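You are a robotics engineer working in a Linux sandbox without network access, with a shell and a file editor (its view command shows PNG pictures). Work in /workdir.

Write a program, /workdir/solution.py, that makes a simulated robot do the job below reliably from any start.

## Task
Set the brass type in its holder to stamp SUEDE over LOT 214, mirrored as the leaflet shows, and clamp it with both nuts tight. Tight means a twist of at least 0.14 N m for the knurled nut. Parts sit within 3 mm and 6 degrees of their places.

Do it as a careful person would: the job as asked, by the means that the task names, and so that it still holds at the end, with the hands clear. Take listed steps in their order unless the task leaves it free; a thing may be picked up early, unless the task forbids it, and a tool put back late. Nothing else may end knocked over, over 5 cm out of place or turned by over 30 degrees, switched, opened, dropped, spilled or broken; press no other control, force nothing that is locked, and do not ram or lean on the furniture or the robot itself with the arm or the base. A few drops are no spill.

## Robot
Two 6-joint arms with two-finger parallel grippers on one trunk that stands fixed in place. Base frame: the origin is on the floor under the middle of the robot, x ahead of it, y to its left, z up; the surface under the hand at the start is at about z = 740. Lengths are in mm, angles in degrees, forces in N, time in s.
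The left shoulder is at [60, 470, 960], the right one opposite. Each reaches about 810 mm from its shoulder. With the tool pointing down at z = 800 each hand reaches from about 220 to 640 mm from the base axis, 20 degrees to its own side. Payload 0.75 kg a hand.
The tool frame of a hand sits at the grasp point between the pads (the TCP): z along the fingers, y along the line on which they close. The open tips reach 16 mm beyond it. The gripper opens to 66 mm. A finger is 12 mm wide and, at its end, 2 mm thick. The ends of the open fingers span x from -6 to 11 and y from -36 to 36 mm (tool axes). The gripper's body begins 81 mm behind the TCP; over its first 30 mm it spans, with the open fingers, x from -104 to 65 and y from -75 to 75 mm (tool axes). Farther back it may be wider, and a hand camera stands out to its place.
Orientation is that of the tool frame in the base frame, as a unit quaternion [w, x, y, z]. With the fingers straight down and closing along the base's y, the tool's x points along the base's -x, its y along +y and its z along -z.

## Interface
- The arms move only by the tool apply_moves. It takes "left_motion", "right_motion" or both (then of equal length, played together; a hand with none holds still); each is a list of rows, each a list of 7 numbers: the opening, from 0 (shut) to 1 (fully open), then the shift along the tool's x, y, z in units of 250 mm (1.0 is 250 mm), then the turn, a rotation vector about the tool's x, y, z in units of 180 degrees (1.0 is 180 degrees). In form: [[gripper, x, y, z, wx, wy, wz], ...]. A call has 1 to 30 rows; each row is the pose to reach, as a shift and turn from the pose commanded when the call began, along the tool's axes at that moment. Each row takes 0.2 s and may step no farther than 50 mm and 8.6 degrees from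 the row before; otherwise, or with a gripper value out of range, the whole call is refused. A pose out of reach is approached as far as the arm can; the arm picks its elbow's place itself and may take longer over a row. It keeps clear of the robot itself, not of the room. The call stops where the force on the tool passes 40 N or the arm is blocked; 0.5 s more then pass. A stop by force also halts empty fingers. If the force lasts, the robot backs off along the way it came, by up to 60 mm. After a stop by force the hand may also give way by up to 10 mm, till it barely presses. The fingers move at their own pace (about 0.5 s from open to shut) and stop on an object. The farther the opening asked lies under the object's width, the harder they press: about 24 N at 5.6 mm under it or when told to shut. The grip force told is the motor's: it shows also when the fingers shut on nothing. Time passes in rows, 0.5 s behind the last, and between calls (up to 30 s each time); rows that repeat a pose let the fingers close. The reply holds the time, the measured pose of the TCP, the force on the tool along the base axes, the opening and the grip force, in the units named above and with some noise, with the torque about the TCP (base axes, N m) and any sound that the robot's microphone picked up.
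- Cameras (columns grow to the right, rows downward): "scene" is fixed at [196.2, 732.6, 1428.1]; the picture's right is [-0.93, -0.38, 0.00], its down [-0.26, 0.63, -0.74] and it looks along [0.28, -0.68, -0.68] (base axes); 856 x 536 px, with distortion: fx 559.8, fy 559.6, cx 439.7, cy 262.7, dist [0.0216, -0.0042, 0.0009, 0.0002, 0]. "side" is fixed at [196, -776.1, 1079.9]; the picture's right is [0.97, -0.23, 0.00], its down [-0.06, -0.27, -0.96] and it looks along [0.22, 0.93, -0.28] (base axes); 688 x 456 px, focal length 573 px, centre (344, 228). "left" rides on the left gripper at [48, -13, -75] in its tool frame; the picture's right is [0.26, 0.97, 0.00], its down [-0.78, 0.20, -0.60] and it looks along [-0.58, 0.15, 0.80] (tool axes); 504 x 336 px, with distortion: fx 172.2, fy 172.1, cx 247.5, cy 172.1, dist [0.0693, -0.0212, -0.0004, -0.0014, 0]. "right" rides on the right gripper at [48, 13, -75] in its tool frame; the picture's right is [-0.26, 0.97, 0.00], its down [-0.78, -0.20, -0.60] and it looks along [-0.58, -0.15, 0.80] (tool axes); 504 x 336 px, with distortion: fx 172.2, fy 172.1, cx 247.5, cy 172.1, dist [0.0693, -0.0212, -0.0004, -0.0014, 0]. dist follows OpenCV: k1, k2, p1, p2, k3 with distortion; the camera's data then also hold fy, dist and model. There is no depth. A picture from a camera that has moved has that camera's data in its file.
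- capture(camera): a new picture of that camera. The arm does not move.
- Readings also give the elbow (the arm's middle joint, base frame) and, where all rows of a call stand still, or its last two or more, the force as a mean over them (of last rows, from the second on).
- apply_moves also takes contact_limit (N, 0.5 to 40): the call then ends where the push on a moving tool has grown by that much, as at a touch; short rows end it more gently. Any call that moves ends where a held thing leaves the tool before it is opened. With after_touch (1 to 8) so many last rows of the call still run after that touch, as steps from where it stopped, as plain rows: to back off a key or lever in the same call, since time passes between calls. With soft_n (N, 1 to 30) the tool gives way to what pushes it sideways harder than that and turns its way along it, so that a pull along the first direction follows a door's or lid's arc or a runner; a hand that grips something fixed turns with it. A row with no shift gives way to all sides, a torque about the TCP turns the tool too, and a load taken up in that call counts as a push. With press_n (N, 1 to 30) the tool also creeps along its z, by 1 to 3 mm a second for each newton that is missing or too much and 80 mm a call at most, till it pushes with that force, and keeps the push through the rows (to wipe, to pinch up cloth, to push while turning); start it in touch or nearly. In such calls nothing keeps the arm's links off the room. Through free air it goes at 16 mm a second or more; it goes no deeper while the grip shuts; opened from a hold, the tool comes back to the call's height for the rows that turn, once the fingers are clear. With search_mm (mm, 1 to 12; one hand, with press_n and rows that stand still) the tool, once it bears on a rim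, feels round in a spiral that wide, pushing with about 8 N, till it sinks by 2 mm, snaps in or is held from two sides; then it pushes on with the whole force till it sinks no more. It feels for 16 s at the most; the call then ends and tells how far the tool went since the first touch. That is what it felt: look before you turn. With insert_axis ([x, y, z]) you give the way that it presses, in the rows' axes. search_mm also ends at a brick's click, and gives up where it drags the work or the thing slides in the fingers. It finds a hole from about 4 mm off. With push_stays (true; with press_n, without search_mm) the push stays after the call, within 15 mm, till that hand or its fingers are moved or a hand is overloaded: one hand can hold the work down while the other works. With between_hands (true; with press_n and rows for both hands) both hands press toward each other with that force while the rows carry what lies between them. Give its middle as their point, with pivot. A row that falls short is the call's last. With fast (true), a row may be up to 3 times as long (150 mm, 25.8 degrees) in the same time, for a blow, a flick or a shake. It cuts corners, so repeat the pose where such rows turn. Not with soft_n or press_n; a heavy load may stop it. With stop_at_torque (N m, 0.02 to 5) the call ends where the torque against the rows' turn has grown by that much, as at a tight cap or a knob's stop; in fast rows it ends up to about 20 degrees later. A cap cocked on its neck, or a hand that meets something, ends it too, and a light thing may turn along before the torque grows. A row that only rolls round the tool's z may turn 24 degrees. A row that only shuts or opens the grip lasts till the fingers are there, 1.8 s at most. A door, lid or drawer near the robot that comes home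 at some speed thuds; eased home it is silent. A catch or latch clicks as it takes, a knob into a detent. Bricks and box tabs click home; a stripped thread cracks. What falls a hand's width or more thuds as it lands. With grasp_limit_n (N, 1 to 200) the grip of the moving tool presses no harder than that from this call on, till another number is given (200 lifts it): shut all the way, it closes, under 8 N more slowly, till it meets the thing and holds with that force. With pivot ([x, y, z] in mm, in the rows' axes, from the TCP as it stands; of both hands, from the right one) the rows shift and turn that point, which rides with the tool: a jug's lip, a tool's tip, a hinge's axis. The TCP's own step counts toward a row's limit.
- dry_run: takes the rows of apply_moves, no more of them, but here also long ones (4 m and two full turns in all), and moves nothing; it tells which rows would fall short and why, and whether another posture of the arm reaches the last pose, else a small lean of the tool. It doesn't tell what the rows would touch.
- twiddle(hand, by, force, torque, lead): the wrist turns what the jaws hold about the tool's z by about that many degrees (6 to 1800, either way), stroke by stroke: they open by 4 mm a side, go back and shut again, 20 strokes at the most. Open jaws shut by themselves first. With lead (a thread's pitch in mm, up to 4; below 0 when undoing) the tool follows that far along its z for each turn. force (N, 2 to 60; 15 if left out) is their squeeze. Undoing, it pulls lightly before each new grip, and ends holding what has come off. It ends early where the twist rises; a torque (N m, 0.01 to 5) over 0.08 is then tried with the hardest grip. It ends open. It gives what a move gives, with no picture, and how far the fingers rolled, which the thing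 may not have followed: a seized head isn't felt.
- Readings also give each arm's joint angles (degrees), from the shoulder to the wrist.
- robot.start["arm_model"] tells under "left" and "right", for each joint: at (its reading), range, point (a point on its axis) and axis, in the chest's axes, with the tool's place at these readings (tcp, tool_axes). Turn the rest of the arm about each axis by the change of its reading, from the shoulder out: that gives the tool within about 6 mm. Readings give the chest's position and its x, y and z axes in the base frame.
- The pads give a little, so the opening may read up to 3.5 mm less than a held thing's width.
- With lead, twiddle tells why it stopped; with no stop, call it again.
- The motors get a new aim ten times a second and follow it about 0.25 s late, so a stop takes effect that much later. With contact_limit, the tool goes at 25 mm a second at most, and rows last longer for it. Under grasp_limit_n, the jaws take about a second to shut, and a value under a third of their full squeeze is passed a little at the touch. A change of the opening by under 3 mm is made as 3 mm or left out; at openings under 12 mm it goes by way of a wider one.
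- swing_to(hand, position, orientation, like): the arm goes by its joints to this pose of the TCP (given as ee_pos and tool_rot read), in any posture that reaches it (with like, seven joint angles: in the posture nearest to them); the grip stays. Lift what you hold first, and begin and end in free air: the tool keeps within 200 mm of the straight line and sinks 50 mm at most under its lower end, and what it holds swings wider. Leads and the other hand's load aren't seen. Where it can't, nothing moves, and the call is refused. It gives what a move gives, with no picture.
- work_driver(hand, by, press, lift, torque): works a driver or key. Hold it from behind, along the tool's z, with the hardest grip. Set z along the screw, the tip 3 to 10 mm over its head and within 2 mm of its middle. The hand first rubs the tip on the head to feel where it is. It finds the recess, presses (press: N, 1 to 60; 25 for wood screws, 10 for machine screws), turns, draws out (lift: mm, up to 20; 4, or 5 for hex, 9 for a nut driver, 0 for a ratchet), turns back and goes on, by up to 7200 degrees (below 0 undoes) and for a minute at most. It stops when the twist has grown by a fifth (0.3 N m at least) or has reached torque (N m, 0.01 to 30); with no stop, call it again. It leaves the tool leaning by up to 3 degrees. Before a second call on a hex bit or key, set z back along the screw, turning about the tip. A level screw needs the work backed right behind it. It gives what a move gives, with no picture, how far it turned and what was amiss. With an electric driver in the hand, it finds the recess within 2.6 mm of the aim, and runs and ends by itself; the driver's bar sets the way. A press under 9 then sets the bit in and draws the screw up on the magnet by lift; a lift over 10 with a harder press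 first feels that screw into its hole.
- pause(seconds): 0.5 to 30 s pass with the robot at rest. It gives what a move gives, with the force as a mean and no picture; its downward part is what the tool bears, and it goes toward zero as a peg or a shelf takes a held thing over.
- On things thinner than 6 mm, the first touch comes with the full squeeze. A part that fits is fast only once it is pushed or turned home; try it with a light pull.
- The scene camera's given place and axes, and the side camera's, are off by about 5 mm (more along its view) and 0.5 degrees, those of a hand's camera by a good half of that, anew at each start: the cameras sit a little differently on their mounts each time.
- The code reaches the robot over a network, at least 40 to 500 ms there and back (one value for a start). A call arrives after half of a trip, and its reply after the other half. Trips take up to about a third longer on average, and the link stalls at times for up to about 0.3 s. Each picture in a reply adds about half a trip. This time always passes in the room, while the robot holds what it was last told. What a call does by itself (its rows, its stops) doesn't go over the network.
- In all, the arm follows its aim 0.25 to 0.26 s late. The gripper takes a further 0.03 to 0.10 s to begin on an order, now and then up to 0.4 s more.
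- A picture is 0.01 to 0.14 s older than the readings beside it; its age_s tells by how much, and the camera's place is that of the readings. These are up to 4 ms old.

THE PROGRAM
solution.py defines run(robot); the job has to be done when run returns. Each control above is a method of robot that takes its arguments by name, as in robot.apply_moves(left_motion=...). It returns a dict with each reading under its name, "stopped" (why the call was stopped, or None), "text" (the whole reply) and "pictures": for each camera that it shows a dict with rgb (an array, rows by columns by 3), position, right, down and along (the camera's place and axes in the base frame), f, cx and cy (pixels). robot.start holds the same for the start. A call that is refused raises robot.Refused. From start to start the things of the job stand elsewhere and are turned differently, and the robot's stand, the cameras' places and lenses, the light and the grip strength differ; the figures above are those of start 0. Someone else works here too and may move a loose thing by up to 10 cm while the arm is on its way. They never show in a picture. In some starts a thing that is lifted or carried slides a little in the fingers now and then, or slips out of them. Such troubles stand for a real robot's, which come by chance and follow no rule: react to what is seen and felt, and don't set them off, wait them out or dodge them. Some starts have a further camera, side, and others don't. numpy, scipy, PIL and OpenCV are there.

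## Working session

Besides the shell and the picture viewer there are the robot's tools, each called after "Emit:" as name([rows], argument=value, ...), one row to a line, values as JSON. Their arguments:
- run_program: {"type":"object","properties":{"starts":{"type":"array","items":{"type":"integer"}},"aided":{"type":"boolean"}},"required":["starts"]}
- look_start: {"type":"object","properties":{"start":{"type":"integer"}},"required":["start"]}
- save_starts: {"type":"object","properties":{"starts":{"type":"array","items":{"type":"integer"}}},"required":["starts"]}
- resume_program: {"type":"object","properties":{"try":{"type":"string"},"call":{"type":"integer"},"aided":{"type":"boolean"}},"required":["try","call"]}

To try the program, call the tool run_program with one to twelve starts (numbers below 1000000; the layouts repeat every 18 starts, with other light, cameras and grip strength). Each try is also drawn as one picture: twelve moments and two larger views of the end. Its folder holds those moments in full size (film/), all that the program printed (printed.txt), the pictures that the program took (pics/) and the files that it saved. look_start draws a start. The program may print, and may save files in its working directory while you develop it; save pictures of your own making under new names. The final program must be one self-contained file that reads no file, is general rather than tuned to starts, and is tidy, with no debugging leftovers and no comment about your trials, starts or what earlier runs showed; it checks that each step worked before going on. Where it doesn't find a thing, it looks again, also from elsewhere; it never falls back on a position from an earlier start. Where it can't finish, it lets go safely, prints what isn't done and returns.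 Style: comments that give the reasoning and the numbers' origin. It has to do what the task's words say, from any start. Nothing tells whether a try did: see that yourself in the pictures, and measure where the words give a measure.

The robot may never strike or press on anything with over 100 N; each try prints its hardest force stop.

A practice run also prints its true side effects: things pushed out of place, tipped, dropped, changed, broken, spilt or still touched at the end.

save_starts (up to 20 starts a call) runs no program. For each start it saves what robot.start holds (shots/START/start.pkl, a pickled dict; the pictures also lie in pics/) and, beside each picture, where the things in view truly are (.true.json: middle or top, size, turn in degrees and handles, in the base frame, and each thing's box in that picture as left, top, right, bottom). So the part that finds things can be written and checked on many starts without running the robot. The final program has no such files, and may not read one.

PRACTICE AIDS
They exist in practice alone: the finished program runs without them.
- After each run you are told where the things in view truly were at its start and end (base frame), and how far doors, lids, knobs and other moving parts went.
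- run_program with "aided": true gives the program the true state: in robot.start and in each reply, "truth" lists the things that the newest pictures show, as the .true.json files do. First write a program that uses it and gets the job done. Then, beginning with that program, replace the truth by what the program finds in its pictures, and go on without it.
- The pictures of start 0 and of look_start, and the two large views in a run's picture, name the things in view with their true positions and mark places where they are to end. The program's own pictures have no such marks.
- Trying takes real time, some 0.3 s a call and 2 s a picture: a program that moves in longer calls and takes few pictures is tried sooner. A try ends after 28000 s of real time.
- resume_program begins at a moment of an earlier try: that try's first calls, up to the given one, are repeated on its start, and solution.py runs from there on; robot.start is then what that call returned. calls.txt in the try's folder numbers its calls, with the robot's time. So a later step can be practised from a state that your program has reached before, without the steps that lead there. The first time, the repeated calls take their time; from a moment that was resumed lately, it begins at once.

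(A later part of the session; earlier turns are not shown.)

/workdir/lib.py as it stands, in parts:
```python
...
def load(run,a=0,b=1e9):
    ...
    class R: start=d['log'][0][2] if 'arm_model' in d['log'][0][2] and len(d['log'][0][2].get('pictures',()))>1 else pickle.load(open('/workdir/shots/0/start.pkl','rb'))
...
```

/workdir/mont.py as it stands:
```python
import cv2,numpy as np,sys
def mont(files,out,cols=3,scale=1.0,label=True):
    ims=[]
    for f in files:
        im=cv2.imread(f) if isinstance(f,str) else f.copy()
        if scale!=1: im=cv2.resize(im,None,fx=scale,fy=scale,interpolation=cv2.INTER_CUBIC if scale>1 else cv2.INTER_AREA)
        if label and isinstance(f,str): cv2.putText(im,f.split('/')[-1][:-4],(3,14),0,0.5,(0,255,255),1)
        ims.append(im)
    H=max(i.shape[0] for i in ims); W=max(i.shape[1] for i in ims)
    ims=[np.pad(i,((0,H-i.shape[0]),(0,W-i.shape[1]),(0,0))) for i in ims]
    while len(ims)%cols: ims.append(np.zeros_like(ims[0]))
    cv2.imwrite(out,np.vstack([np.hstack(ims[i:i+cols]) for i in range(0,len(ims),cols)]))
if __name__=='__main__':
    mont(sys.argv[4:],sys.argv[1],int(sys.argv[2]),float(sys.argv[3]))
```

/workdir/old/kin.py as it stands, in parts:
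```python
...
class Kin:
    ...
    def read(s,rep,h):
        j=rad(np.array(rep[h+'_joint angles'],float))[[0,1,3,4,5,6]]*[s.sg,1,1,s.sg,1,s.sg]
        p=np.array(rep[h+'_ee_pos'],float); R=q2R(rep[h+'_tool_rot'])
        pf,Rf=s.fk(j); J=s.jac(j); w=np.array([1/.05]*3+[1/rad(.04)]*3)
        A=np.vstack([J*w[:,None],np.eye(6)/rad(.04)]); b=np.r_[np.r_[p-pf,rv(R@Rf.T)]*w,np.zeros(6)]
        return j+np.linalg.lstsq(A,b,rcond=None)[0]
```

```bash
cd /workdir && cat src/30_arm.py
```

```text
# ---------------------------------------------------------------- the arm

# From arm_model: upper arm (300 mm long, cranked by 59.55), forearm, wrist to TCP.
UPPER, CRANK, FOREARM, HAND = 305.85, np.arctan2(59.55, 300), 300.0, 199.8
# Joints: heading, shoulder, elbow, forearm roll, wrist pitch, wrist roll. These limits stay
# inside the real ones, and off the stretched elbow and the straight wrist.
LOWEST, HIGHEST = rad([-150, -40, 29, -100, 14, -168]), rad([150, 67.5, 165, 100, 120, 168])
OPEN = 66.0
TRUNK_X = 180.0     # by dry_run, the robot keeps its hands ahead of x = 171 at the most
# Small turns, the smallest first.
TWISTS = np.array([turn(v) for v in sorted(rad(list(itertools.product(np.arange(-3, 4) * 0.6, repeat=3))), key=norm)])


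def joint_frames(shoulder, q):
    """Tool pose, and each joint's axis and a point on it."""
    heading = turn(Z * q[0])
    elbow = shoulder + heading @ [np.sin(q[1] + CRANK), 0, np.cos(q[1] + CRANK)] * UPPER
    fore = heading @ turn(Y * (q[1] + q[2] - np.pi / 2))
    wrist = elbow + fore[:, 0] * FOREARM
    hand = fore @ turn(X * q[3]) @ turn(Y * q[4])
    R = (hand @ turn(X * q[5]))[:, ::-1] * [-1, 1, 1]
    axes = np.array([Z, heading[:, 1], heading[:, 1], fore[:, 0], hand[:, 1], hand[:, 0]])
    points = np.array([shoulder, shoulder, elbow, wrist, wrist, wrist])
    return pose(wrist + hand[:, 0] * HAND, R), axes, points


def solve_joints(shoulder, T):
    """Elbow-up joint angles for tool poses (..., 4, 4); NaN where out of reach."""
    R = T[..., :3, :3]
    wrist = T[..., :3, 3] - R[..., 2] * HAND - shoulder
    out, span = norm(wrist[..., :2], axis=-1), norm(wrist, axis=-1)
    cosine = (UPPER ** 2 + span ** 2 - FOREARM ** 2) / (2 * UPPER * span)
    upper = np.arctan2(out, wrist[..., 2]) - np.arccos(np.where(cosine < 1, cosine, np.nan))
    fore = np.arctan2(out - UPPER * np.sin(upper), wrist[..., 2] - UPPER * np.cos(upper))
    heading = np.arctan2(wrist[..., 1], wrist[..., 0])
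    c, s = np.cos(heading), np.sin(heading)
    ahead = np.stack([c * np.sin(fore), s * np.sin(fore), np.cos(fore)], -1)
    side = np.stack([-s, c, 0 * c], -1)
    M = np.stack([ahead, side, np.cross(ahead, side)], -2) @ R
    return np.stack([heading, upper - CRANK, fore - upper + CRANK,
                     np.arctan2(M[..., 1, 2], -M[..., 2, 2]), np.arccos(M[..., 0, 2].clip(-1, 1)),
                     np.arctan2(M[..., 0, 1], -M[..., 0, 0])], -1)


def weight_torques(q):
    """Rough gravity torque on each joint (N m), for links of 0.8, 0.7 and 0.9 kg."""
    q1, q2, q3, q4 = (q[..., j] for j in range(1, 5))
    level, steep = np.sin(q1 + q2), -np.cos(q1 + q2)
    hand = 0.79 * (level * np.cos(q4) - steep * np.cos(q3) * np.sin(q4))
    elbow = 3.68 * level + hand
    return np.stack([0 * q1, 6.0 * np.sin(q1 + CRANK) + elbow, elbow,
                     -0.79 * level * np.sin(q3) * np.sin(q4),
                     0.79 * (level * np.cos(q3) * np.cos(q4) - steep * np.sin(q4)), 0 * q1], -1)


class Arm:
    """One arm with its camera. Poses are true ones, in the frame of the mat's grid.

    The readings differ from the truth by joint offsets, wrist sag, the camera's seat and the
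    grid's phase; all are fitted to the camera poses that the grid gives.
    """

    # Unknowns and their expected sizes: 6 joint offsets, wrist sag (per N m), the camera's
    # turn and shift on its seat, the shoulder's shift against the grid.
    SPREAD = np.r_[rad([0.7, 0.5, 0.5, 3, 3, 3, 0.1, 0.3, 0.3, 0.3]), 3.5, 3.5, 3.5, 30, 30, 1.5]
    TYPICAL = np.r_[np.zeros(6), rad(-0.2), np.zeros(9)]

    def __init__(self, robot, name):
        self.robot, self.name = robot, name
        self.side = 1.0 if name == "left" else -1.0
        start = robot.start
        model, chest = start["arm_model"][name], np.array(start["chest position"], float)
        self.shoulder = np.round(chest) + model["point"][1]
        self.gains = white_balance(start["pictures"][name]["rgb"])
        # The camera's nominal seat, as the robot's description gives it.
        right, along = [0.2561 * self.side, 0.9667, 0], [-0.5768, 0.153 * self.side, 0.8024]
        self.seat = pose([48.1, -12.8 * self.side, -74.2],
                         nearest_rotation(np.array([right, np.cross(along, right), along]).T))
        self.fit, self.sightings = self.TYPICAL.copy(), []
        self.drift = np.zeros(3)        # what the last close picture left unexplained
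        self.bias = np.zeros((2, 6))    # learnt corrections of the friction band's two edges
        self.trim = np.zeros(3)         # a further shift of the aim, learnt at one place
        self.opening = OPEN
        self.take(start)
        self.command = self.nominal(self.q - self.band(self.q).mean(0))

    # ---- kinematics and calibration

    def nominal(self, q):
        return joint_frames(self.shoulder, q)[0]

    def joint_errors(self, q):
        return self.fit[:6] + self.fit[6] * weight_torques(q) * [0, 0, 0, 1, 1, 0]

    def tool_at(self, q):
        return shifted(self.nominal(q + self.joint_errors(q)), self.fit[13:] + self.drift)

    @property
    def tool(self):
        return self.tool_at(self.q)

    @property
    def camera(self):
        """The camera's true pose in the tool frame."""
        return pose(self.seat[:3, 3] + self.fit[10:13], turn(self.fit[7:10]) @ self.seat[:3, :3])

    def joints_for(self, T):
        q = solve_joints(self.shoulder + self.fit[13:] + self.drift, T)
        return q - self.joint_errors(q)

    def slack(self, T):
        """Degrees left to the nearest joint limit at tool poses T; negative if out of reach.

        The trunk is a limit too; 3 mm from it count as a degree.
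        """
        q = self.joints_for(T)
        ahead = (T[..., 0, :3] @ PALM_CORNERS.T).min(-1) + T[..., 0, 3] - self.fit[13] - TRUNK_X
        return np.nan_to_num(np.minimum(deg(np.minimum(q - LOWEST, HIGHEST - q).min(-1)), ahead / 3), nan=-99)

    def calibrate(self):
        """Robust least squares over the sightings, to about 0.3 mm and 0.1 degrees each."""
        self.drift = np.zeros(3)
        precision = np.r_[np.full(3, 1 / 0.3), np.full(3, 1 / rad(0.1))]
        for scale in (1e3, 10, 4, 3) if len(self.sightings) < 12 else (3,):
            H, g = np.diag(self.SPREAD ** -2), (self.TYPICAL - self.fit) / self.SPREAD ** 2
            for q, seen in self.sightings:
                T, axes, points = joint_frames(self.shoulder + self.fit[13:], q + self.joint_errors(q))
                C, J = T @ self.camera, np.zeros((6, 16))
                J[:, :6] = np.c_[np.cross(axes, C[:3, 3] - points), axes].T
                J[:, 6] = J[:, 3:5] @ weight_torques(q)[3:5]
                J[3:, 7:10] = J[:3, 10:13] = T[:3, :3]
                J[:3, 13:] = np.eye(3)
                miss = np.r_[wrap(seen[:3, 3] - C[:3, 3], 50), turn_of(seen[:3, :3] @ C[:3, :3].T)]
                J, miss = J * precision[:, None], miss * precision
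                w = 1 / (1 + miss @ miss / 6 / scale ** 2)
                H, g = H + w * J.T @ J, g + w * J.T @ miss
            self.fit = self.fit + np.linalg.solve(H, g)

    def look(self):
        """Takes a picture, locates it on the grid if it can, and learns from that."""
        view = View(self.robot.capture(camera=self.name)["pictures"][self.name], self.gains)
        self.q = solve_joints(self.shoulder, view.T @ inv(self.seat))
        view.q, view.arm = self.q, self
        view.T = self.tool @ self.camera
        view = view.without(finger_solids(self.tool, self.gap))
        view.T = shifted(view.T, -self.drift)   # no single picture may decide which line is which
        view.located = locate_on_grid(view, rough=len(self.sightings) < 6)
        if view.located is not None:
            self.sightings.append((self.q, view.located))
            while len(self.sightings) > 40:     # the fit needs varied postures: thin out the most alike
                qs = np.array([q for q, _ in self.sightings])
                del self.sightings[(norm(qs[:, None] - qs, axis=-1) + 99 * np.tri(len(qs))).min(1).argmin()]
            self.calibrate()
        self.place(view)
        self.drift = self.drift + (view.T @ inv(self.camera) - self.tool)[:3, 3]
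        return view

    def place(self, view):
        """Gives the view its best known pose.

        The fit tells the camera's turn to 0.6 degrees. A sighting twice as far off rests on too
        little of the grid, as at the mat's edge.
        """
        view.T = self.tool_at(view.q) @ self.camera
        if view.located is not None and angle(view.located, view.T) < 1.2:
            view.T = pose(view.eye + wrap(view.located[:3, 3] - view.eye, 50), view.located[:3, :3])

    # ---- readings

    def take(self, reply):
        """Joint angles come in steps of 0.1 degrees; the finer TCP reading sharpens them."""
        self.reply = reply
        self.gap = reply[self.name + "_finger_gap"]
        q = rad(np.delete(reply[self.name + "_joint angles"], 2)) * np.where(
            [1, 0, 0, 1, 0, 1], -self.side, 1)
        T, axes, points = joint_frames(self.shoulder, q)
        w, x, y, z = reply[self.name + "_tool_rot"]
        miss = np.r_[reply[self.name + "_ee_pos"] - T[:3, 3],
                     turn_of(Rotation.from_quat([x, y, z, w]).as_matrix() @ T[:3, :3].T)]
        precision = np.r_[np.full(3, rad(0.04) / 0.05), np.ones(3)]
        J = np.c_[np.cross(axes, T[:3, 3] - points), axes].T * precision[:, None]
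        self.q = q + np.linalg.solve(J.T @ J + np.eye(6), J.T @ (miss * precision))

    # ---- motion

    def band(self, q):
        """Where each joint rests against its aim after rising and after falling.

        Friction and sag both grow with the load; the figures (degrees, and degrees per N m)
        are a line fit to the readings after free moves.
        """
        load = weight_torques(q)
        return self.bias + rad([[-0.17, -0.51, -0.57, -0.11, -0.17, -0.2]
                                + load * [0, 0.11, 0.18, 0.65, 0.4, 0],
                                [0.15, 0.51, 0.36, 0.14, 0.2, 0.14]
                                + load * [0, 0.28, 0.11, 0.65, 0.4, 0]])

    def aim_for(self, q, way):
        """The command that brings the joints to q, `way` being +1, -1 or 0 (at ease) for each."""
        low, high = self.band(q)
        return shifted(self.nominal(q - (low + high) / 2 + way * (high - low) / 2), self.trim)

    def send(self, commands, opening=None, hold=0, turning=8.2, touching=False, **options):
        """Plays commanded poses as rows, splitting those that step too far.

        Friction alone reads as up to 35 N in a stretched arm. So where a touch is expected, a stop on
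        force, on torque or at a joint's end is no fault; the caller judges by where the tool has got to.
        """
        if opening is not None:
            self.opening = float(np.clip(opening, 0, OPEN))
        rows, last = [], self.command
        for T in commands:
            parts = int(max(norm(T[:3, 3] - last[:3, 3]) / 48, angle(T, last) / turning)) + 1
            rows += [between(last, T, (k + 1) / parts) for k in range(parts)]
            last = T
        rows += [last] * hold
        for first in range(0, len(rows), 30):
            steps = [inv(self.command) @ T for T in rows[first:first + 30]]
            motion = np.round([[self.opening / OPEN, *T[:3, 3] / 250, *turn_of(T[:3, :3]) / np.pi]
                               for T in steps], 4)
            self.take(self.robot.apply_moves(**{self.name + "_motion": motion.tolist()}, **options))
            self.command = self.command @ pose(motion[-1, 1:4] * 250, turn(motion[-1, 4:] * np.pi))
            stopped = self.reply["stopped"]
            if stopped or "out of reach" in self.reply["text"]:
                # The robot has changed the command to the pose that holds the arm where it is.
                # After a stop, that lies about three quarters of the sag over the reading.
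                self.command = between(self.nominal(self.q), self.aim_for(self.q, 0), 0.75 if stopped else 1)
                if touching and (not stopped or "force" in stopped or "torque" in stopped):
                    say('  force stop', stopped)  # DEV
                    return
                raise Trouble(f"the {self.name} arm was stopped: {stopped or 'out of reach'}")

    def follow(self, path, opening=None, ease=True, learning=0.35, **options):
        """Goes through joint positions, one a row, leading each joint by its friction.

        With `ease` the aim ends in the middle of the friction band, where nothing creeps, but
        that last step jolts a stretched arm by millimetres. The band is corrected by a share
        (`learning`) of the miss; 0 suits moves into contact.
        """
        if learning:
            self.trim = np.zeros(3)
        path = np.vstack([self.q, path])
        if np.isnan(path).any():
            raise Trouble("a straight move leaves the arm's reach")
        ways = np.clip(np.diff(path, axis=0) / rad(0.04), -1, 1)
        commands = [self.aim_for(q, way) for q, way in zip(path, [ways[0], *ways])]
        if ease:
            commands += [commands[-1], commands[-1], self.aim_for(path[-1], 0)]
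        self.send(commands, opening, touching=not learning, **options)
        miss = self.q - path[-1]
        if learning and abs(miss).max() > rad(3):       # free moves end within a degree
            raise Trouble(f"the {self.name} arm did not get where it was sent")
        last_run = (np.diff(path, axis=0)[::-1] * np.cumprod(ways[::-1] * ways[-1] > 0, axis=0)).sum(0)
        way = ways[-1] * (abs(last_run) > rad(0.25))
        self.bias += learning * miss.clip(-rad(1), rad(1)) * abs(way) * np.where([way > 0, way < 0], 1, 0.55)

    def swing_path(self, start, end):
        """A straight line in joint space, at up to 35 mm and 7 degrees a row."""
        way = norm((self.tool_at(start) - self.tool_at(end))[:3, 3])
        rows = int(max(way / 35, deg(abs(end - start)).max() / 7)) + 1
        return start + np.outer(np.r_[np.arange(1, rows) / rows, 1 - 0.2 / rows, 1], end - start)

    def line_path(self, start, end, step):
        """A straight line between tool poses, at `step` mm a row; NaN where out of reach."""
        rows = int(max(norm((end - start)[:3, 3]) / step, angle(start, end) / 5)) + 1
        return self.joints_for(np.array([between(start, end, (k + 1) / rows) for k in range(rows)]))

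    def swing(self, q, opening=None, **options):
        self.follow(self.swing_path(self.q, q), opening, **options)

    def line(self, T, opening=None, step=12.0, **options):
        self.follow(self.line_path(self.tool, T, step), opening, **options)

    def nudge(self, T, step=2.0):
        """A short, slow line that may end in contact."""
        self.line(T, step=step, ease=False, learning=0)

    def approach(self, T, back, learning=0, **options):
        """Comes to T in a straight line from T shifted by `back`, with every joint moving.

        A joint that stands still is anywhere in its friction band, but one that moves is at the
        band's edge. So the tool also turns by a degree or two about the TCP on its way.
        """
        starts = np.tile(shifted(T, back), (len(TWISTS), 1, 1))
        starts[:, :3, :3] = TWISTS @ T[:3, :3]
        runs = deg(self.joints_for(T) - self.joints_for(starts))
        start = starts[np.argmax(np.nan_to_num(abs(runs) / [0.4, 0.5, 0.8, 0.8, 0.8, 0.8]).min(1).clip(0, 1))]
        shares = np.r_[0, np.linspace(0, 1, 5 + int(norm(back) / 10))]
        self.follow(np.vstack([self.line_path(self.tool, start, 12),
                               self.joints_for(np.array([between(start, T, s) for s in shares]))]),
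                    ease=False, learning=learning, **options)

    def settle(self, T, back, sideways, height, against=0 * Z, **options):
        """Repeats a short approach, which scatters by about 0.7 mm, until the TCP is close to T's.

        The aim is trimmed by the mean miss. A miss along `against` is meant, and doesn't count.
        """
        for tries in range(14):
            self.approach(T, back, **options)
            miss = (self.tool - T)[:3, 3]
            miss -= against * (miss @ against)
            allowance = 1 + 0.2 * max(tries - 3, 0)
            if norm(miss[:2]) < sideways * allowance and abs(miss[2]) < height * allowance:
                return
            if norm(miss) > 9:
                break
            self.trim = (self.trim - miss / (tries + 1.7)).clip(-5, 5)
        raise Trouble(f"the {self.name} arm does not get to its place")

    def grip(self, opening):
        for _ in range(3):              # a stop on force halts the fingers too
            self.send([], opening, hold=4, touching=True)
            if not self.reply["stopped"]:
                return
        raise Trouble(f"the {self.name} hand is jammed")

    def spin(self, degrees, **options):
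        """Rolls the wrist alone, so that the tool's axis stays where it is. Returns how far."""
        start, parts = self.q[5], int(abs(degrees) / 160) + 1
        for _ in range(parts):
            self.send([self.command @ pose(R=about(Z, degrees / parts))], turning=22, **options)
            if self.reply["stopped"]:
                return deg(self.q[5] - start)
        return degrees

    @property
    def twist(self):
        """The torque (N m) against a forward spin. It is the roll motor's alone, so only that
        joint's friction is in it: 0.03 on average, scattering by 0.045 from move to move."""
        return -np.dot(self.reply[self.name + "_moment"], self.nominal(self.q)[:3, 2])

    def resync(self):
        """In free air: an absolute move, after which the commanded pose is known again."""
        self.trim = np.zeros(3)
        T = self.aim_for(self.q, 0)
        x, y, z, w = Rotation.from_matrix(T[:3, :3]).as_quat().tolist()
        self.take(self.robot.swing_to(hand=self.name, position=T[:3, 3].tolist(),
                                      orientation=[w, x, y, z],
                                      like=self.reply[self.name + "_joint angles"]))
        self.command = T
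```

```bash
cd /workdir && cat src/70_handle.py; cat src/dev.py
```

```text
# ---------------------------------------------------------------- taking and putting down

class Handler(Bench):
    """Moves loose things, checking by picture and by the fingers' gap at each step."""

    def screened(self, view, subject):
        """The view without the load and the small things that may stand before the subject."""
        things = [thing for thing in self.loose + self.fitted if thing is not subject]
        if subject.name not in ("holder", "bar"):
            things = [thing for thing in things if thing.name != "bar"
                      and norm(thing.at - view.eye) < norm(subject.at - view.eye)]
        if self.held:
            things.append(self.held.moved(view.arm.tool))
        return view.without([solid for thing in things for solid in thing.solids])

    def confirm(self, view, thing):
        """Sharpens a thing's pose from a close picture, and reads a type that has been stood up."""
        views = [self.screened(view, thing)]
        level = abs(wrap(tilt(thing.T), 360 if thing.kind == "type" else 180)) < 3
        if thing.kind == "type" and level:
            unread = thing.name == "type"
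            seen = read_face(views, thing.T, (-10, 0, 10) + (170, 180, 190) * unread, FLAT)
            T, there = seen.T, seen.score > 0.85 if unread else seen.score > 0.8 and seen.name == thing.name
            score = seen.score  # DEV
            if there:
                thing.name, thing.shape = seen.name, seen.shape
        else:
            # From one start alone, a piece's outline may lock onto a neighbouring parallel edge.
            # But the bar, or a nut seen edge on, would match any straight edge near it.
            steps = (0,) if thing.name == "bar" or (thing.name == "nut" and not level) else (0, -7, 7)
            fits = [refine(views, thing.shape, shifted(thing.T, [x, y, 0]),
                           FLAT if level else (3, 3, 0.3, 2, 2, 6), axes=np.eye(3))
                    for x, y in itertools.product(steps, repeat=2)]
            T, score = max(fits, key=lambda fit: fit[1] - 0.005 * norm((fit[0] - thing.T)[:3, 3]))
            there = (score > (SURE if thing.name == "bar" else 0.58)
                     or (score > 0.25 and looks_like(views, Thing(thing.name, T, thing.shape))))
        say('  confirm', thing.name, (T - thing.T)[:3, 3], round(score, 2), there, truth_miss(self, thing.name, T))  # DEV
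        if thing.name == "bar":         # this one view hardly shows where it lies lengthwise
            slid = (inv(thing.T) @ T)[0, 3]
            T, there = T @ pose(-slid * X), there and abs(slid) < 2.5
        if not there:
            raise Lost(thing)
        thing.T = T

    def grasp(self, thing, move):
        """Shuts the fingers on a thing and returns its pose in the tool frame; None, with the
        hand still open, if it lies otherwise than planned."""
        arm, planned = move.arm, thing.T
        self.travel(arm, self.hover(arm, thing.T @ move.grasp @ pose(-30 * Z)), move.width + APPROACH)
        self.confirm(arm.look(), thing)
        if norm((thing.T - planned)[:3, 3]) > 3 or angle(thing.T, planned) > 4 and thing.kind != "nut":
            return None
        if thing.kind == "nut":         # its turn about its own axis means nothing
            thing.T = pose(thing.at, planned[:3, :3])
        goal = thing.T @ move.grasp
        arm.approach(goal @ pose(-2 * Z), -30 * goal[:3, 2], learning=0.5)
        if norm((arm.tool - goal)[:3, 3]) > 8:
            raise Lost(thing)
        arm.settle(goal, -6 * goal[:3, 2], 1.2, 0.7 if thing.name == "bar" else 1.2)
        arm.grip(0)
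        say('  grasp', thing.name, arm.name, 'lean', round(180 - tilt(arm.tool)), 'width', move.width, 'gap', arm.gap, 'final', move.final, (inv(goal) @ arm.tool)[:3, 3])  # DEV
        if not (2 if move.rough else max(move.width - 4.5, 2)) < arm.gap < move.width + 1.5:
            raise Lost(thing)

        # The pads centre the thing and turn it flat to them.
        T = inv(arm.tool) @ thing.T
        R = turn(np.cross(T[:3, :3] @ move.line, Y))
        T = pose(PAD_X * X + TIP * Z, R) @ pose(-PAD_X * X - TIP * Z) @ T
        return shifted(T, -apply(T, move.middle)[1] * Y)

    def plan(self, thing, goals, lean_cost=1.0):
        """The next move toward one of the goals; with none, toward standing anywhere."""
        ups = [Z, -Z] if thing.name == "nut" or tilt(thing.T) > 135 else [Z]
        if thing.name not in ("nut", "bar") and tilt(thing.T) > 20:
            side = resting_ups(thing.shape)[2]
            ups += [X, -X, side, side * [1, -1, 1]]
        rests = np.reshape(self.resting_poses(thing, ups), (-1, 4, 4))
        planner = Planner(self, thing, pinches(thing), goals, rests, lean_cost)
        move = planner.first_move()
        if move:
            return move
        # No square grip can take it: it is first hauled, lying as it does, to a better place.
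        up = max(ups, key=lambda up: up @ thing.T[2, :3])
        to_go = np.where(rests[:, 2, :3] @ up > 0.99, planner.to_go()[0][1 + len(goals):], np.inf)
        best = [rests[k] for k in np.argsort(to_go)[:50] if np.isfinite(to_go[k])]
        move = best and Planner(self, thing, rough_pinches(thing), best).first_move()
        if move:
            return move._replace(final=False, rough=True)
        raise Lost(thing, "cannot be taken where it lies")

    def fetch(self, thing, goals, lean_cost=1.0):
        """Brings a thing into the hand, in a grip that suits one of its goals; returns that move."""
        for _ in range(8):
            move = self.plan(thing, goals, lean_cost)
            T = self.grasp(thing, move)
            if T is not None:
                self.loose.remove(thing)
                self.held, self.origin, self.slid = Thing(thing.name, T, thing.shape), move.arm.tool, 0
                self.travel_z = TRAVEL_Z
                if not move.rough and not self.check_load(move.arm.look(), lifted=False):
                    raise Trouble(f"the {thing.name} has moved as the fingers shut")
                self.lift()
                if move.final:
                    return move
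                thing = self.put_down(move)
        raise Trouble(f"the {thing.name} does not come to lie well")

    def check_load(self, view, lifted=True):
        """Measures the load's place in the fingers; False if it is not found there.

        This view can hardly tell sideways from downward. So a picture before the lift settles
        the one, and later pictures show how far the load has slid down.
        """
        tool, held = view.arm.tool, self.held
        if view.arm.gap < (2 if held.shape is ON_EDGE else 6):
            raise Trouble(f"the {held.name} has slipped or turned in the fingers")
        axes, before = from_above(tool[:3, 1]), tool @ held.T

        def fit(freedom, slide=0, reaches=(6, 5, 4, 3, 2, 2)):
            return refine([view], held.shape, shifted(before, -slide * Z), freedom, reaches, axes)

        if held.name == "bar":          # it may droop, and nothing shows a shift along it
            T, score = fit((0.02, 0.7, 0.5, 3, 8, 1), reaches=(9, 6, 5, 4, 3, 2, 2))
        else:
            T, score = fit((1, 0.1, 0.2, 0.5, 0.3, 0.5))
            if lifted:
                fits = [fit((0.03, 0.1, 2, 0.5, 0.3, 0.5), slide) for slide in (0, 3, 6)]
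                slid = max(fits, key=lambda found: found[1] + 0.1 * (found is fits[0]))
                say('  slide', np.array([[(before - f[0])[2, 3], f[1]] for f in fits]).ravel(), round(score, 2))  # DEV
                if (before - slid[0])[2, 3] > 1.8 and slid[1] > score - 0.1:
                    T, score = slid
        say('  load', held.name, (T - before)[:3, 3] @ axes, deg(turn_of((inv(tool) @ T)[:3, :3] @ held.T[:3, :3].T)), round(score, 2), 'gap', view.arm.gap, truth_miss(self, held.name, T))  # DEV
        view.meta['load'] = held.name, held.T  # DEV
        if not lifted:                  # polished sides that mirror the mat show few edges
            held.score = score
        if score < min(0.25, 0.6 * held.score) or norm((T - before)[:3, 3]) > 4.5:
            return False
        held.T = inv(tool) @ T
        held.T[1, 3] = np.clip(held.T[1, 3], -0.25, 0.25)       # the pads centre it, but for the camera's error
        self.slid += (before - T)[2, 3]
        return True

    def let_go(self):
        """Opens the hand and draws it back. Returns the load, if any, as it was let go."""
        arm = self.active
        if not arm:
            return None
        if arm.opening == 0:
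            arm.grip(arm.gap + RELEASE + 1)
        thing, self.held = self.held and self.held.moved(arm.tool), None
        back = arm.tool @ pose(-30 * Z)
        if arm.slack(back) > -4 and self.room(back, arm.gap) > min(self.room(arm.tool, arm.gap), 3):
            arm.nudge(back, 10)
        self.rise(learning=0)
        return thing

    def lower(self, goal):
        """Sets the load down, aiming a little too low so that it surely touches."""
        arm = self.active
        arm.approach(shifted(goal, -1.5 * Z), 12 * Z)
        if (arm.tool - goal)[2, 3] > 1.5:
            arm.nudge(shifted(arm.tool, -3 * Z))

    def release_at(self, move):
        arm = move.arm
        self.travel(arm, self.hover(arm, move.target @ inv(self.held.T), arm.gap))
        if not move.rough:              # else it may well have turned in the pads
            self.check_load(arm.look())
        self.lower(move.target @ inv(self.held.T))
        return self.let_go()

    def put_down(self, move):
        thing = self.release_at(move)
        # If it was tipped, it has fallen over the edge on which it stood.
        heights = thing.corners[:, 2]
        edge = thing.shape.corners[heights < heights.min() + 3].mean(0)
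        xy = (apply(thing.T, edge) - move.rest[:3, :3] @ edge)[:2]
        thing.T = pose([*xy, move.rest[2, 3]], move.rest[:3, :3])
        self.loose.append(thing)
        self.confirm(move.arm.look(), thing)
        return thing

    def check_holder(self, views):
        """Follows the holder, which may have shifted, and all that is in it."""
        views = [self.screened(view, self.holder) for view in views]
        T, score = refine(views, self.holder.shape, self.holder.T, FLAT)
        if abs(self.local(T)[0, 3]) > 1:
            # Few of its edges run crosswise, and a stronger one behind them may draw it lengthwise.
            stayed = refine(views, self.holder.shape, self.holder.T, (0.3, *FLAT[1:]), (3, 2, 2))
            if stayed[1] > score - 0.1:
                T, score = stayed
        say('  holder', (T - self.holder.T)[:2, 3], round(yaw(T @ inv(self.holder.T)), 2), round(score, 2), [view.located is not None for view in views])  # DEV
        if score < 0.35:                # in its right place it gets 0.42 or more
            raise Lost(self.holder)
        self.move_holder(T)

    def recover(self):
        """Brings the hand into free air, open and empty; a load goes back to where it was taken."""
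        arm = self.active
        if not arm:
            return
        if self.held and arm.gap > 2 and arm.opening == 0:
            self.rise(learning=0)
            arm.resync()
            self.travel(arm, self.hover(arm, self.origin, arm.gap))
            self.lower(shifted(self.origin, Z))
        if self.held:
            self.astray.append(self.held.moved(arm.tool))
        self.let_go()
        arm.resync()

    def stand_back(self):
        self.recover()
        self.use(None)

    def insist(self, step, *details):
        """Runs a step again after each trouble, having looked anew for what went astray."""
        trouble = None
        for _ in range(8):
            try:
                if trouble:
                    self.recover()
                while self.astray:
                    self.search(self.astray.pop())
                return step(*details)
            except (Trouble, self.robot.Refused, ValueError, cv2.error) as error:   # the last two: a failed fit
                say('TROUBLE', error)  # DEV
                trouble = str(error)
                if isinstance(error, Lost):
                    self.astray.append(error.thing)
        raise Trouble(trouble)

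# ---- development only
import pickle, time, traceback, builtins
np.set_printoptions(precision=2,suppress=True,linewidth=170)
class Spy:
    def __init__(s,r): s.r=r; s.start=r.start; s.Refused=r.Refused; s.log=[('start',{},r.start)]; s.truth=r.start.get('truth'); s.now=0
    def __getattr__(s,name):
        def call(**kw):
            rep=getattr(s.r,name)(**kw); slim=dict(rep,pictures={c:{k:v for k,v in p.items() if k!='rgb'} for c,p in rep.get('pictures',{}).items()})
            s.log.append((name,kw,slim)); s.now=rep.get('time_s',s.now); return rep
        return call
VIEWS=[]; DUMP={}; SPY=[]
def say(*a):
    with open('say.txt','a') as f: builtins.print(f'[{len(SPY[0].log)-1} {SPY[0].now:.0f}s]',*a,file=f)
_look=Arm.look
def look(self,*a,**k):
    v=_look(self,*a,**k); v.meta=dict(call=len(self.robot.log)-1,T=v.T,arm=self.name,gains=self.gains,gap=self.gap,cam=self.camera,q=v.q,located=v.located); VIEWS.append(v.meta); return v
Arm.look=look
_place=Arm.place
def place(self,v):
    _place(self,v)
    if hasattr(v,'meta'): v.meta.update(T=v.T,cam=self.camera)
Arm.place=place
FOLLOW=DUMP['follow']=[]
_follow=Arm.follow
def follow(self,path,opening=None,ease=True,learning=.35,**o):
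    q0,free=self.q,learning>0; _follow(self,path,opening,ease,learning,**o)
    FOLLOW.append(dict(call=len(self.robot.log)-1,arm=self.name,q0=q0,path=path,q=self.q,bias=self.bias.copy(),ease=ease,free=free,cmd=self.command,shoulder=self.shoulder))
Arm.follow=follow
def state_of(b):
    th=lambda t:t and dict(name=t.name,T=t.T,score=t.score,parts=[(p.outline,p.z0,p.z1) for p in t.shape.parts])
    L=b.layout
    return dict(fits=[a.fit.copy() for a in b.arms],sight=[list(a.sightings) for a in b.arms],bias=[a.bias.copy() for a in b.arms],
        layout=L and dict(low=L.low,high=L.high,middle=L.middle,front=L.front,fixtures=[th(t) for t in L.fixtures]),
        holder=th(b.holder),rest=th(b.rest),loose=[th(t) for t in b.loose],fitted=[th(t) for t in b.fitted])
def checkpoint(b,key,**more):
    th=lambda t:t and dict(name=t.name,T=t.T,score=t.score,parts=[(p.outline,p.z0,p.z1) for p in t.shape.parts])
    s=state_of(b); s.update(call=len(b.robot.log)-1,held=th(b.held),active=b.active and b.active.name,more=more,origin=b.origin,placed={k:b.fitted.index(t) for k,t in b.placed.items() if t in b.fitted},
        arms=[{k:copy.deepcopy(v) for k,v in a.__dict__.items() if k not in('robot','reply')} for a in b.arms],
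        plain={k:copy.deepcopy(v) for k,v in b.__dict__.items() if k not in('placed','astray','robot','arms','layout','holder','rest','loose','fitted','active','held','random') and isinstance(v,(int,float,dict,set,list,tuple))})
    DUMP.setdefault(key,s)
def thing_of(t):
    if t is None: return None
    if t['name'] in SHAPES: return Thing(t['name'],t['T'],score=t['score'])
    parts=[Prism(*p) for p in t['parts']]
    return Thing(t['name'],t['T'],Shape(parts,[p.edges(1.8) if t['name']=='type' else p.edges(200) for p in parts]),t['score'])
def restore(spy,s):
    b=Job.__new__(Job); b.travel_z=TRAVEL_Z; b.robot=spy; b.arms=[]; b.random=np.random.default_rng(0); b.__dict__.update(s.get('plain',{}))
    for a in s['arms']:
        arm=Arm.__new__(Arm); arm.__dict__.update(a); arm.robot=spy; b.arms.append(arm)
        if arm.name+'_ee_pos' in spy.start: arm.take(spy.start)
    L=b.layout=Layout.__new__(Layout); L.__dict__.update(s['layout']); L.fixtures=[thing_of(t) for t in L.fixtures]
    L.leaflet=L.fixtures[0]; L.boards=[t for t in L.fixtures if t.name=='board']
    b.holder,b.rest,b.held=(thing_of(s[k]) for k in ('holder','rest','held'))
    b.loose=[thing_of(t) for t in s['loose']]; b.fitted=[thing_of(t) for t in s['fitted']]
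    b.astray=[]; b.placed={k:b.fitted[i] for k,i in s.get('placed',{}).items()}; b.origin=s.get('origin')
    b.active={a.name:a for a in b.arms}.get(s['active']); return b
def dump(spy):
    import resource
    say('END cpu',round(time.process_time()),'MB',resource.getrusage(0).ru_maxrss//1024)
    pickle.dump(dict(log=spy.log,views=VIEWS,dump=DUMP),open('log.pkl','wb'))
def truth_miss(b,name,T):
    """estimate minus the nearest true thing, in the frame tied to the holder"""
    rep=b.robot.log[-1][2]
    if not rep.get('truth'): return ''
    th=rep['truth']; th=th['things'] if isinstance(th,dict) else th
    h=[t for t in th if 'holder' in t['name']]
    if h and 'off' not in DUMP and b.holder: DUMP['off']=(apply(b.holder.T,[0,-3.1,0])-h[0]['centre'])*[1,1,0]
    if 'off' not in DUMP or not th: return ''
    t=min(th,key=lambda t:norm(T[:3,3]-DUMP['off']-t['centre']))
    return f"true{T[:3,3]-DUMP['off']-t['centre']} yaw {wrap(yaw(T)-t['yaw'],180):.0f} tilt {tilt(T):.0f}/{t['tilt']}"
real_run=run
def main(spy): real_run(spy)
def run(robot):
    spy=Spy(robot); SPY.append(spy)
    try: main(spy)
    except Exception as e:
        say(traceback.format_exc()); builtins.print('EXC',repr(e)[:100])
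    finally: dump(spy)
```

```bash
cd /workdir && ls runs | tail -12; cat runs/081_start167/say.txt | sed 's/  */ /g' | cut -c1-260 | tail -40; tail -130 runs/079_start167/calls.txt | cut -c1-160 | head -10
```

```text
075_start159
075_start160
075_start161
077_start160
078_start160
079_start162
079_start163
079_start164
079_start165
079_start166
079_start167
081_start167
[52 1757s] holder [0.18 0.14] 0.04 0.66 [True, True, True]
[52 1757s] NUT 82.0 [82.19 -0.09 11.13] 0.66
[59 1775s] holder [-0.1 -0.47] -0.07 0.71 [True, True, True]
[59 1775s] NUT -82.0 [-82.17 -0.04 9.87] 0.56
[65 1793s] holder [-0.14 0.6 ] 0.04 0.63 [True]
[67 1796s] holder [-0.09 0.03] 0.02 0.61 [True]
[67 1796s] nut [82.1 -0.11 9.83] 0.49 true[-0.11 -0.01 -1.61] yaw 11 tilt 0/0
[73 1815s] stroke right lean 4 320 gap 19.7 [1.13 0.55 8.21]
[118 1855s] PROBE [ 0.12 0.08 0.09 0.03 0.04 0.1 0.04 0.1 0.03 0.13 0.05 -0.01 0.05 0.02 0.07 0.08 -0. 0. 0.04 0.05 0.04 0.11 0.02 0.11 0.12 0.19 0.13 0.11
 0.2 0.12 0.09 0.21 0.16 0.15 0.12 0.05 0.13 0.07 0.11 0.07 0.13 0.05 0.08 0.04 0.04] lean 3.580324305876019
[123 1863s] holder [0.16 0.03] 0.04 0.58 [True]
[123 1863s] nut [82.07 -0.05 9.23] 0.46 true[ 0.16 0.05 -1.19] yaw 89 tilt 0/0
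[128 1879s] stroke right lean 5 320 gap 19.7 [ 1.13 -0.13 8.51]
[151 1900s] TROUBLE the right arm was stopped: stopped in row 1 (right hand): the held thing left the tool; the commanded pose is now the measured one
[157 1912s] holder [0.11 0.03] -0.07 0.6 [True]
[159 1915s] holder [-0.06 0.04] 0.05 0.6 [True]
[159 1915s] nut [82.11 0. 8.93] 0.52 true[ 0.24 0.08 -1.48] yaw 39 tilt 0/0
[162 1924s] stroke right lean 4 320 gap 20.0 [0.85 1.1 7.15]
[178 1938s] PROBE tight [0.29 0.26 0.23 0.06 0.05 0.12 0.14 0.19 0.2 0.18 0.29 0.32 0.32 0.33 0.32 0.37] lean 3.9555062084335475
[180 1940s] holder [-0.09 -0.2 ] -0.02 0.58 [True]
[180 1940s] nut [81.94 0.03 9.16] 0.5 true[ 0.14 0.05 -1.27] yaw 58 tilt 0/0
[185 1953s] END cpu 10 MB 284
642 1400.6 s apply_moves
643 1400.8 s capture
644 1404.0 s apply_moves
645 1406.3 s apply_moves
646 1408.6 s apply_moves
647 1410.2 s apply_moves
648 1410.4 s capture
649 1412.8 s apply_moves
650 1415.3 s apply_moves
651 1415.5 s capture
```

```bash
cd /workdir && grep -hE "stroke|twists|reserve|  nut " runs/059_start57/say.txt | sed 's/  */ /g' | cut -c1-200 | tail -60; cat m83.py | head -40
```

```text
[609 1350s] nut [82.04 0.07 15.09] 0.11 true[-11.12 -1.99 3.91] yaw 8 tilt 0/47
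[753 1691s] nut [82.16 -0.06 15.3 ] 0.59 true[-0.2 -0.05 -0.89] yaw 12 tilt 0/0
[755 1697s] stroke right lean 3 320 gap 19.7 [ 0.55 0.7 12.12]
[763 1710s] nut [82.12 -0.04 14.28] 0.58 true[-0.15 -0.08 -0.92] yaw -33 tilt 0/0
[765 1715s] stroke right lean 3 320 gap 19.7 [0.76 0.91 9.81]
[773 1727s] nut [82.07 -0.04 13.49] 0.58 true[-0. 0.01 -0.71] yaw -78 tilt 0/0
[775 1733s] stroke right lean 3 320 gap 19.7 [0.47 0.41 9.49]
[783 1745s] nut [82.1 0.01 12.61] 0.57 true[-0. -0.03 -0.6 ] yaw 56 tilt 0/0
[785 1750s] stroke right lean 3 320 gap 19.7 [0.72 0.56 8.22]
[793 1763s] nut [82.08 -0.02 11.77] 0.57 true[ 0.01 0.05 -0.43] yaw 12 tilt 0/0
[795 1768s] stroke right lean 3 320 gap 19.7 [0.25 1.1 7.71]
[803 1781s] nut [82.04 -0.02 10.89] 0.53 true[-0. 0.08 -0.31] yaw -33 tilt 0/0
[805 1786s] stroke right lean 3 320 gap 19.7 [0.57 0.87 7.54]
[829 1808s] twists 0.04 0.11 19.4
[835 1816s] nut [82.13 0.01 9.79] 0.46 true[ 0.23 0.09 -0.42] yaw -75 tilt 0/0
[837 1821s] stroke right lean 3 320 gap 19.7 [0.59 0.15 7.84]
[904 1879s] twists [0.11 0.1 0.11 0.1 0.12 0.04 0.04 0.11 0.17 0.23 0.25 0.29] 19.7
[905 1880s] reserve 0.27 19.7 None
[907 1881s] nut [82.07 -0.13 10.16] 0.51 true[-0.26 -0.67 -0.09] yaw 9 tilt 0/0
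[950 1989s] nut [-82.11 -0.07 16.17] 0.44 true[-0.12 -0.06 -0.43] yaw 53 tilt 0/0
[955 2005s] stroke left lean 0 320 gap 19.7 [-0.32 0.18 12.45]
[963 2017s] nut [-81.99 -0.06 14.63] 0.41 true[-0.11 -0.2 -0.97] yaw 11 tilt 0/0
[965 2023s] stroke left lean 0 320 gap 19.7 [ 0.37 0.28 11.18]
[973 2035s] nut [-82.08 0.03 13.94] 0.4 true[-0.02 -0.17 -0.67] yaw -34 tilt 0/0
[975 2041s] stroke left lean 0 320 gap 19.7 [-0. -0.01 9.63]
[983 2053s] nut [-82.02 -0.04 13.28] 0.39 true[-0.11 -0.15 -0.33] yaw -79 tilt 0/0
[985 2059s] stroke left lean 0 320 gap 19.7 [-0.44 0.05 9.27]
[993 2071s] nut [-82.09 0.03 12.62] 0.38 true[-0.04 -0.05 0.01] yaw 56 tilt 0/0
[998 2087s] stroke left lean 0 320 gap 19.7 [0.43 0.26 9.04]
[1006 2100s] nut [-82.11 0.06 12.39] 0.36 true[-0.04 -0.13 0.76] yaw 11 tilt 0/0
[1008 2105s] stroke left lean 0 320 gap 19.7 [-0.1 -0.07 8.11]
[1016 2118s] nut [-82.05 -0.01 12.05] 0.34 true[-0.04 -0.22 1.42] yaw -34 tilt 0/0
[1018 2124s] stroke left lean 0 320 gap 19.7 [-0.71 0.01 7.24]
[1023 2130s] twists [0. 0. 0. 0.23 0.28 0.29] 20.1
[1024 2131s] reserve 0.32 20.1 None
[1026 2133s] nut [-82.03 0.02 9.09] 0.37 true[-0.11 -0.19 -1.52] yaw 71 tilt 0/0
exec(open('/workdir/lib.py').read())
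import re
out=[]
for f in sorted(glob.glob('runs/05*/log.pkl')):
    d=pickle.load(open(f,'rb')); log=d['log']; S=open(f[:-7]+'say.txt').read().splitlines()
    def nuts(i):
        th=log[i][2].get('truth') or []; th=th['things'] if isinstance(th,dict) else th
        return [t for t in th if 'nut' in t['name']]
    caps=[i for i,l in enumerate(log) if l[0]=='capture']
    for k,l in enumerate(S):
        m=re.match(r'\[(\d+) \d+s\]   twists \[(.*)\] (\S+)',l)
        if not m: continue
        c=int(m[1]); tw=[float(x) for x in m[2].split()]
        after=next(i for i in caps if i>c); N=[t for t in nuts(after) if 772<t['centre'][2]<776]
        hand=[h for h in ('left','right') if h+'_motion' in log[c][1]][0]; p=np.array(log[c][2][hand+'_ee_pos'])
        if not N: continue
        t=min(N,key=lambda t:norm(np.array(t['centre'])-p)); xy=np.array(t['centre'][:2])
        hist=[(i,u) for i in caps if i<c for u in nuts(i) if norm(np.array(u['centre'][:2])-xy)<4]
        held=[(i,u) for i,u in hist if u['centre'][2]>781]
        if not held: continue
        y0=held[-1][1]['yaw']; before=hist[-1][1]['yaw']
        lean=[int(x[1]) for s in S[:k] for x in [re.search(r'stroke \w+ lean (\d+)',s)] if x][-1]
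        out.append((f[5:-8],wrap(y0-t['yaw'],360),np.mean(tw[-3:]),lean,tw[-6:],held[-1][1]['tilt'],log[c][2][hand+'_grip_force']))
for o in sorted(out,key=lambda o:o[1]): print(o[0],int(o[1]),round(o[2],2),'lean',o[3],*o[4:])
```

```bash
cd /workdir && cat > m120.py <<'E'
exec(open('/workdir/lib.py').read())
import re
for f in sorted(glob.glob('runs/0[3-8]*/log.pkl')):
    try: S=open(f[:-7]+'say.txt').read().splitlines()
    except: continue
    hits=[]
    for k,l in enumerate(S):
        if 'held thing left' in l and k and any('stroke' in s for s in S[max(k-2,0):k]):
            hits.append((int(re.match(r'\[(\d+)',l)[1]),l[:40],[s for s in S[:k] if 'stroke' in s][-1]))
    if not hits: continue
    log=pickle.load(open(f,'rb'))['log']
    for c,l,st in hits:
        hand=[h for h in ('left','right') if h+'_motion' in log[c][1]]
        if not hand: continue
        hand=hand[0]; tw=[]
        for i in range(c-9,c+1):
            if hand+'_motion' not in log[i][1]: continue
            r=log[i][2]; w,x,y,z=r[hand+'_tool_rot']; R=Rotation.from_quat([x,y,z,w]).as_matrix()
            tw.append(f"{log[i][1][hand+'_motion'][-1][6]*180:.0f}:{-np.dot(r[hand+'_moment'],R[:,2]):.2f}/{r[hand+'_finger_gap']:.1f}")
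        print(f[5:-8],l,st[:70],'grip',log[c-1][2][hand+'_grip_force']); print('    ',*tw)
E
python3 m120.py 2>&1 | cut -c1-220 | tail -50
```

```text
050_start9 [656 1285s] TROUBLE the left arm was sto [653 1279s]   stroke left lean 0 320 gap 19.7 [-0.25  0.17  8.13] grip 23.7
     0:-0.05/30.5 -1:0.02/30.5 -160:-0.03/30.5 -160:-0.04/30.5 -0:0.01/30.5 0:0.02/19.7 107:0.07/19.4 107:0.06/19.4 107:0.04/0.0
055_start56 [875 1799s] TROUBLE the left arm was sto [870 1791s]   stroke left lean 0 320 gap 19.5 [-0.16 -0.49  7.14] grip 33.0
     -160:0.06/30.4 -160:0.00/30.4 -0:0.04/30.4 0:0.01/19.5 138:0.02/19.5 138:-0.39/15.2 7:-0.11/14.4 7:0.02/12.9 7:0.02/0.0
081_start167 [151 1900s] TROUBLE the right arm was st [128 1879s]   stroke right lean 5 320 gap 19.7 [ 1.13 -0.13  8.51] grip 22.8
     7:0.03/19.4 7:-0.01/19.4 7:0.04/19.4 7:0.09/19.4 7:0.17/19.7 3:0.18/19.7 3:0.24/20.0 3:0.15/20.5 3:0.34/20.0 3:0.03/0.0
```

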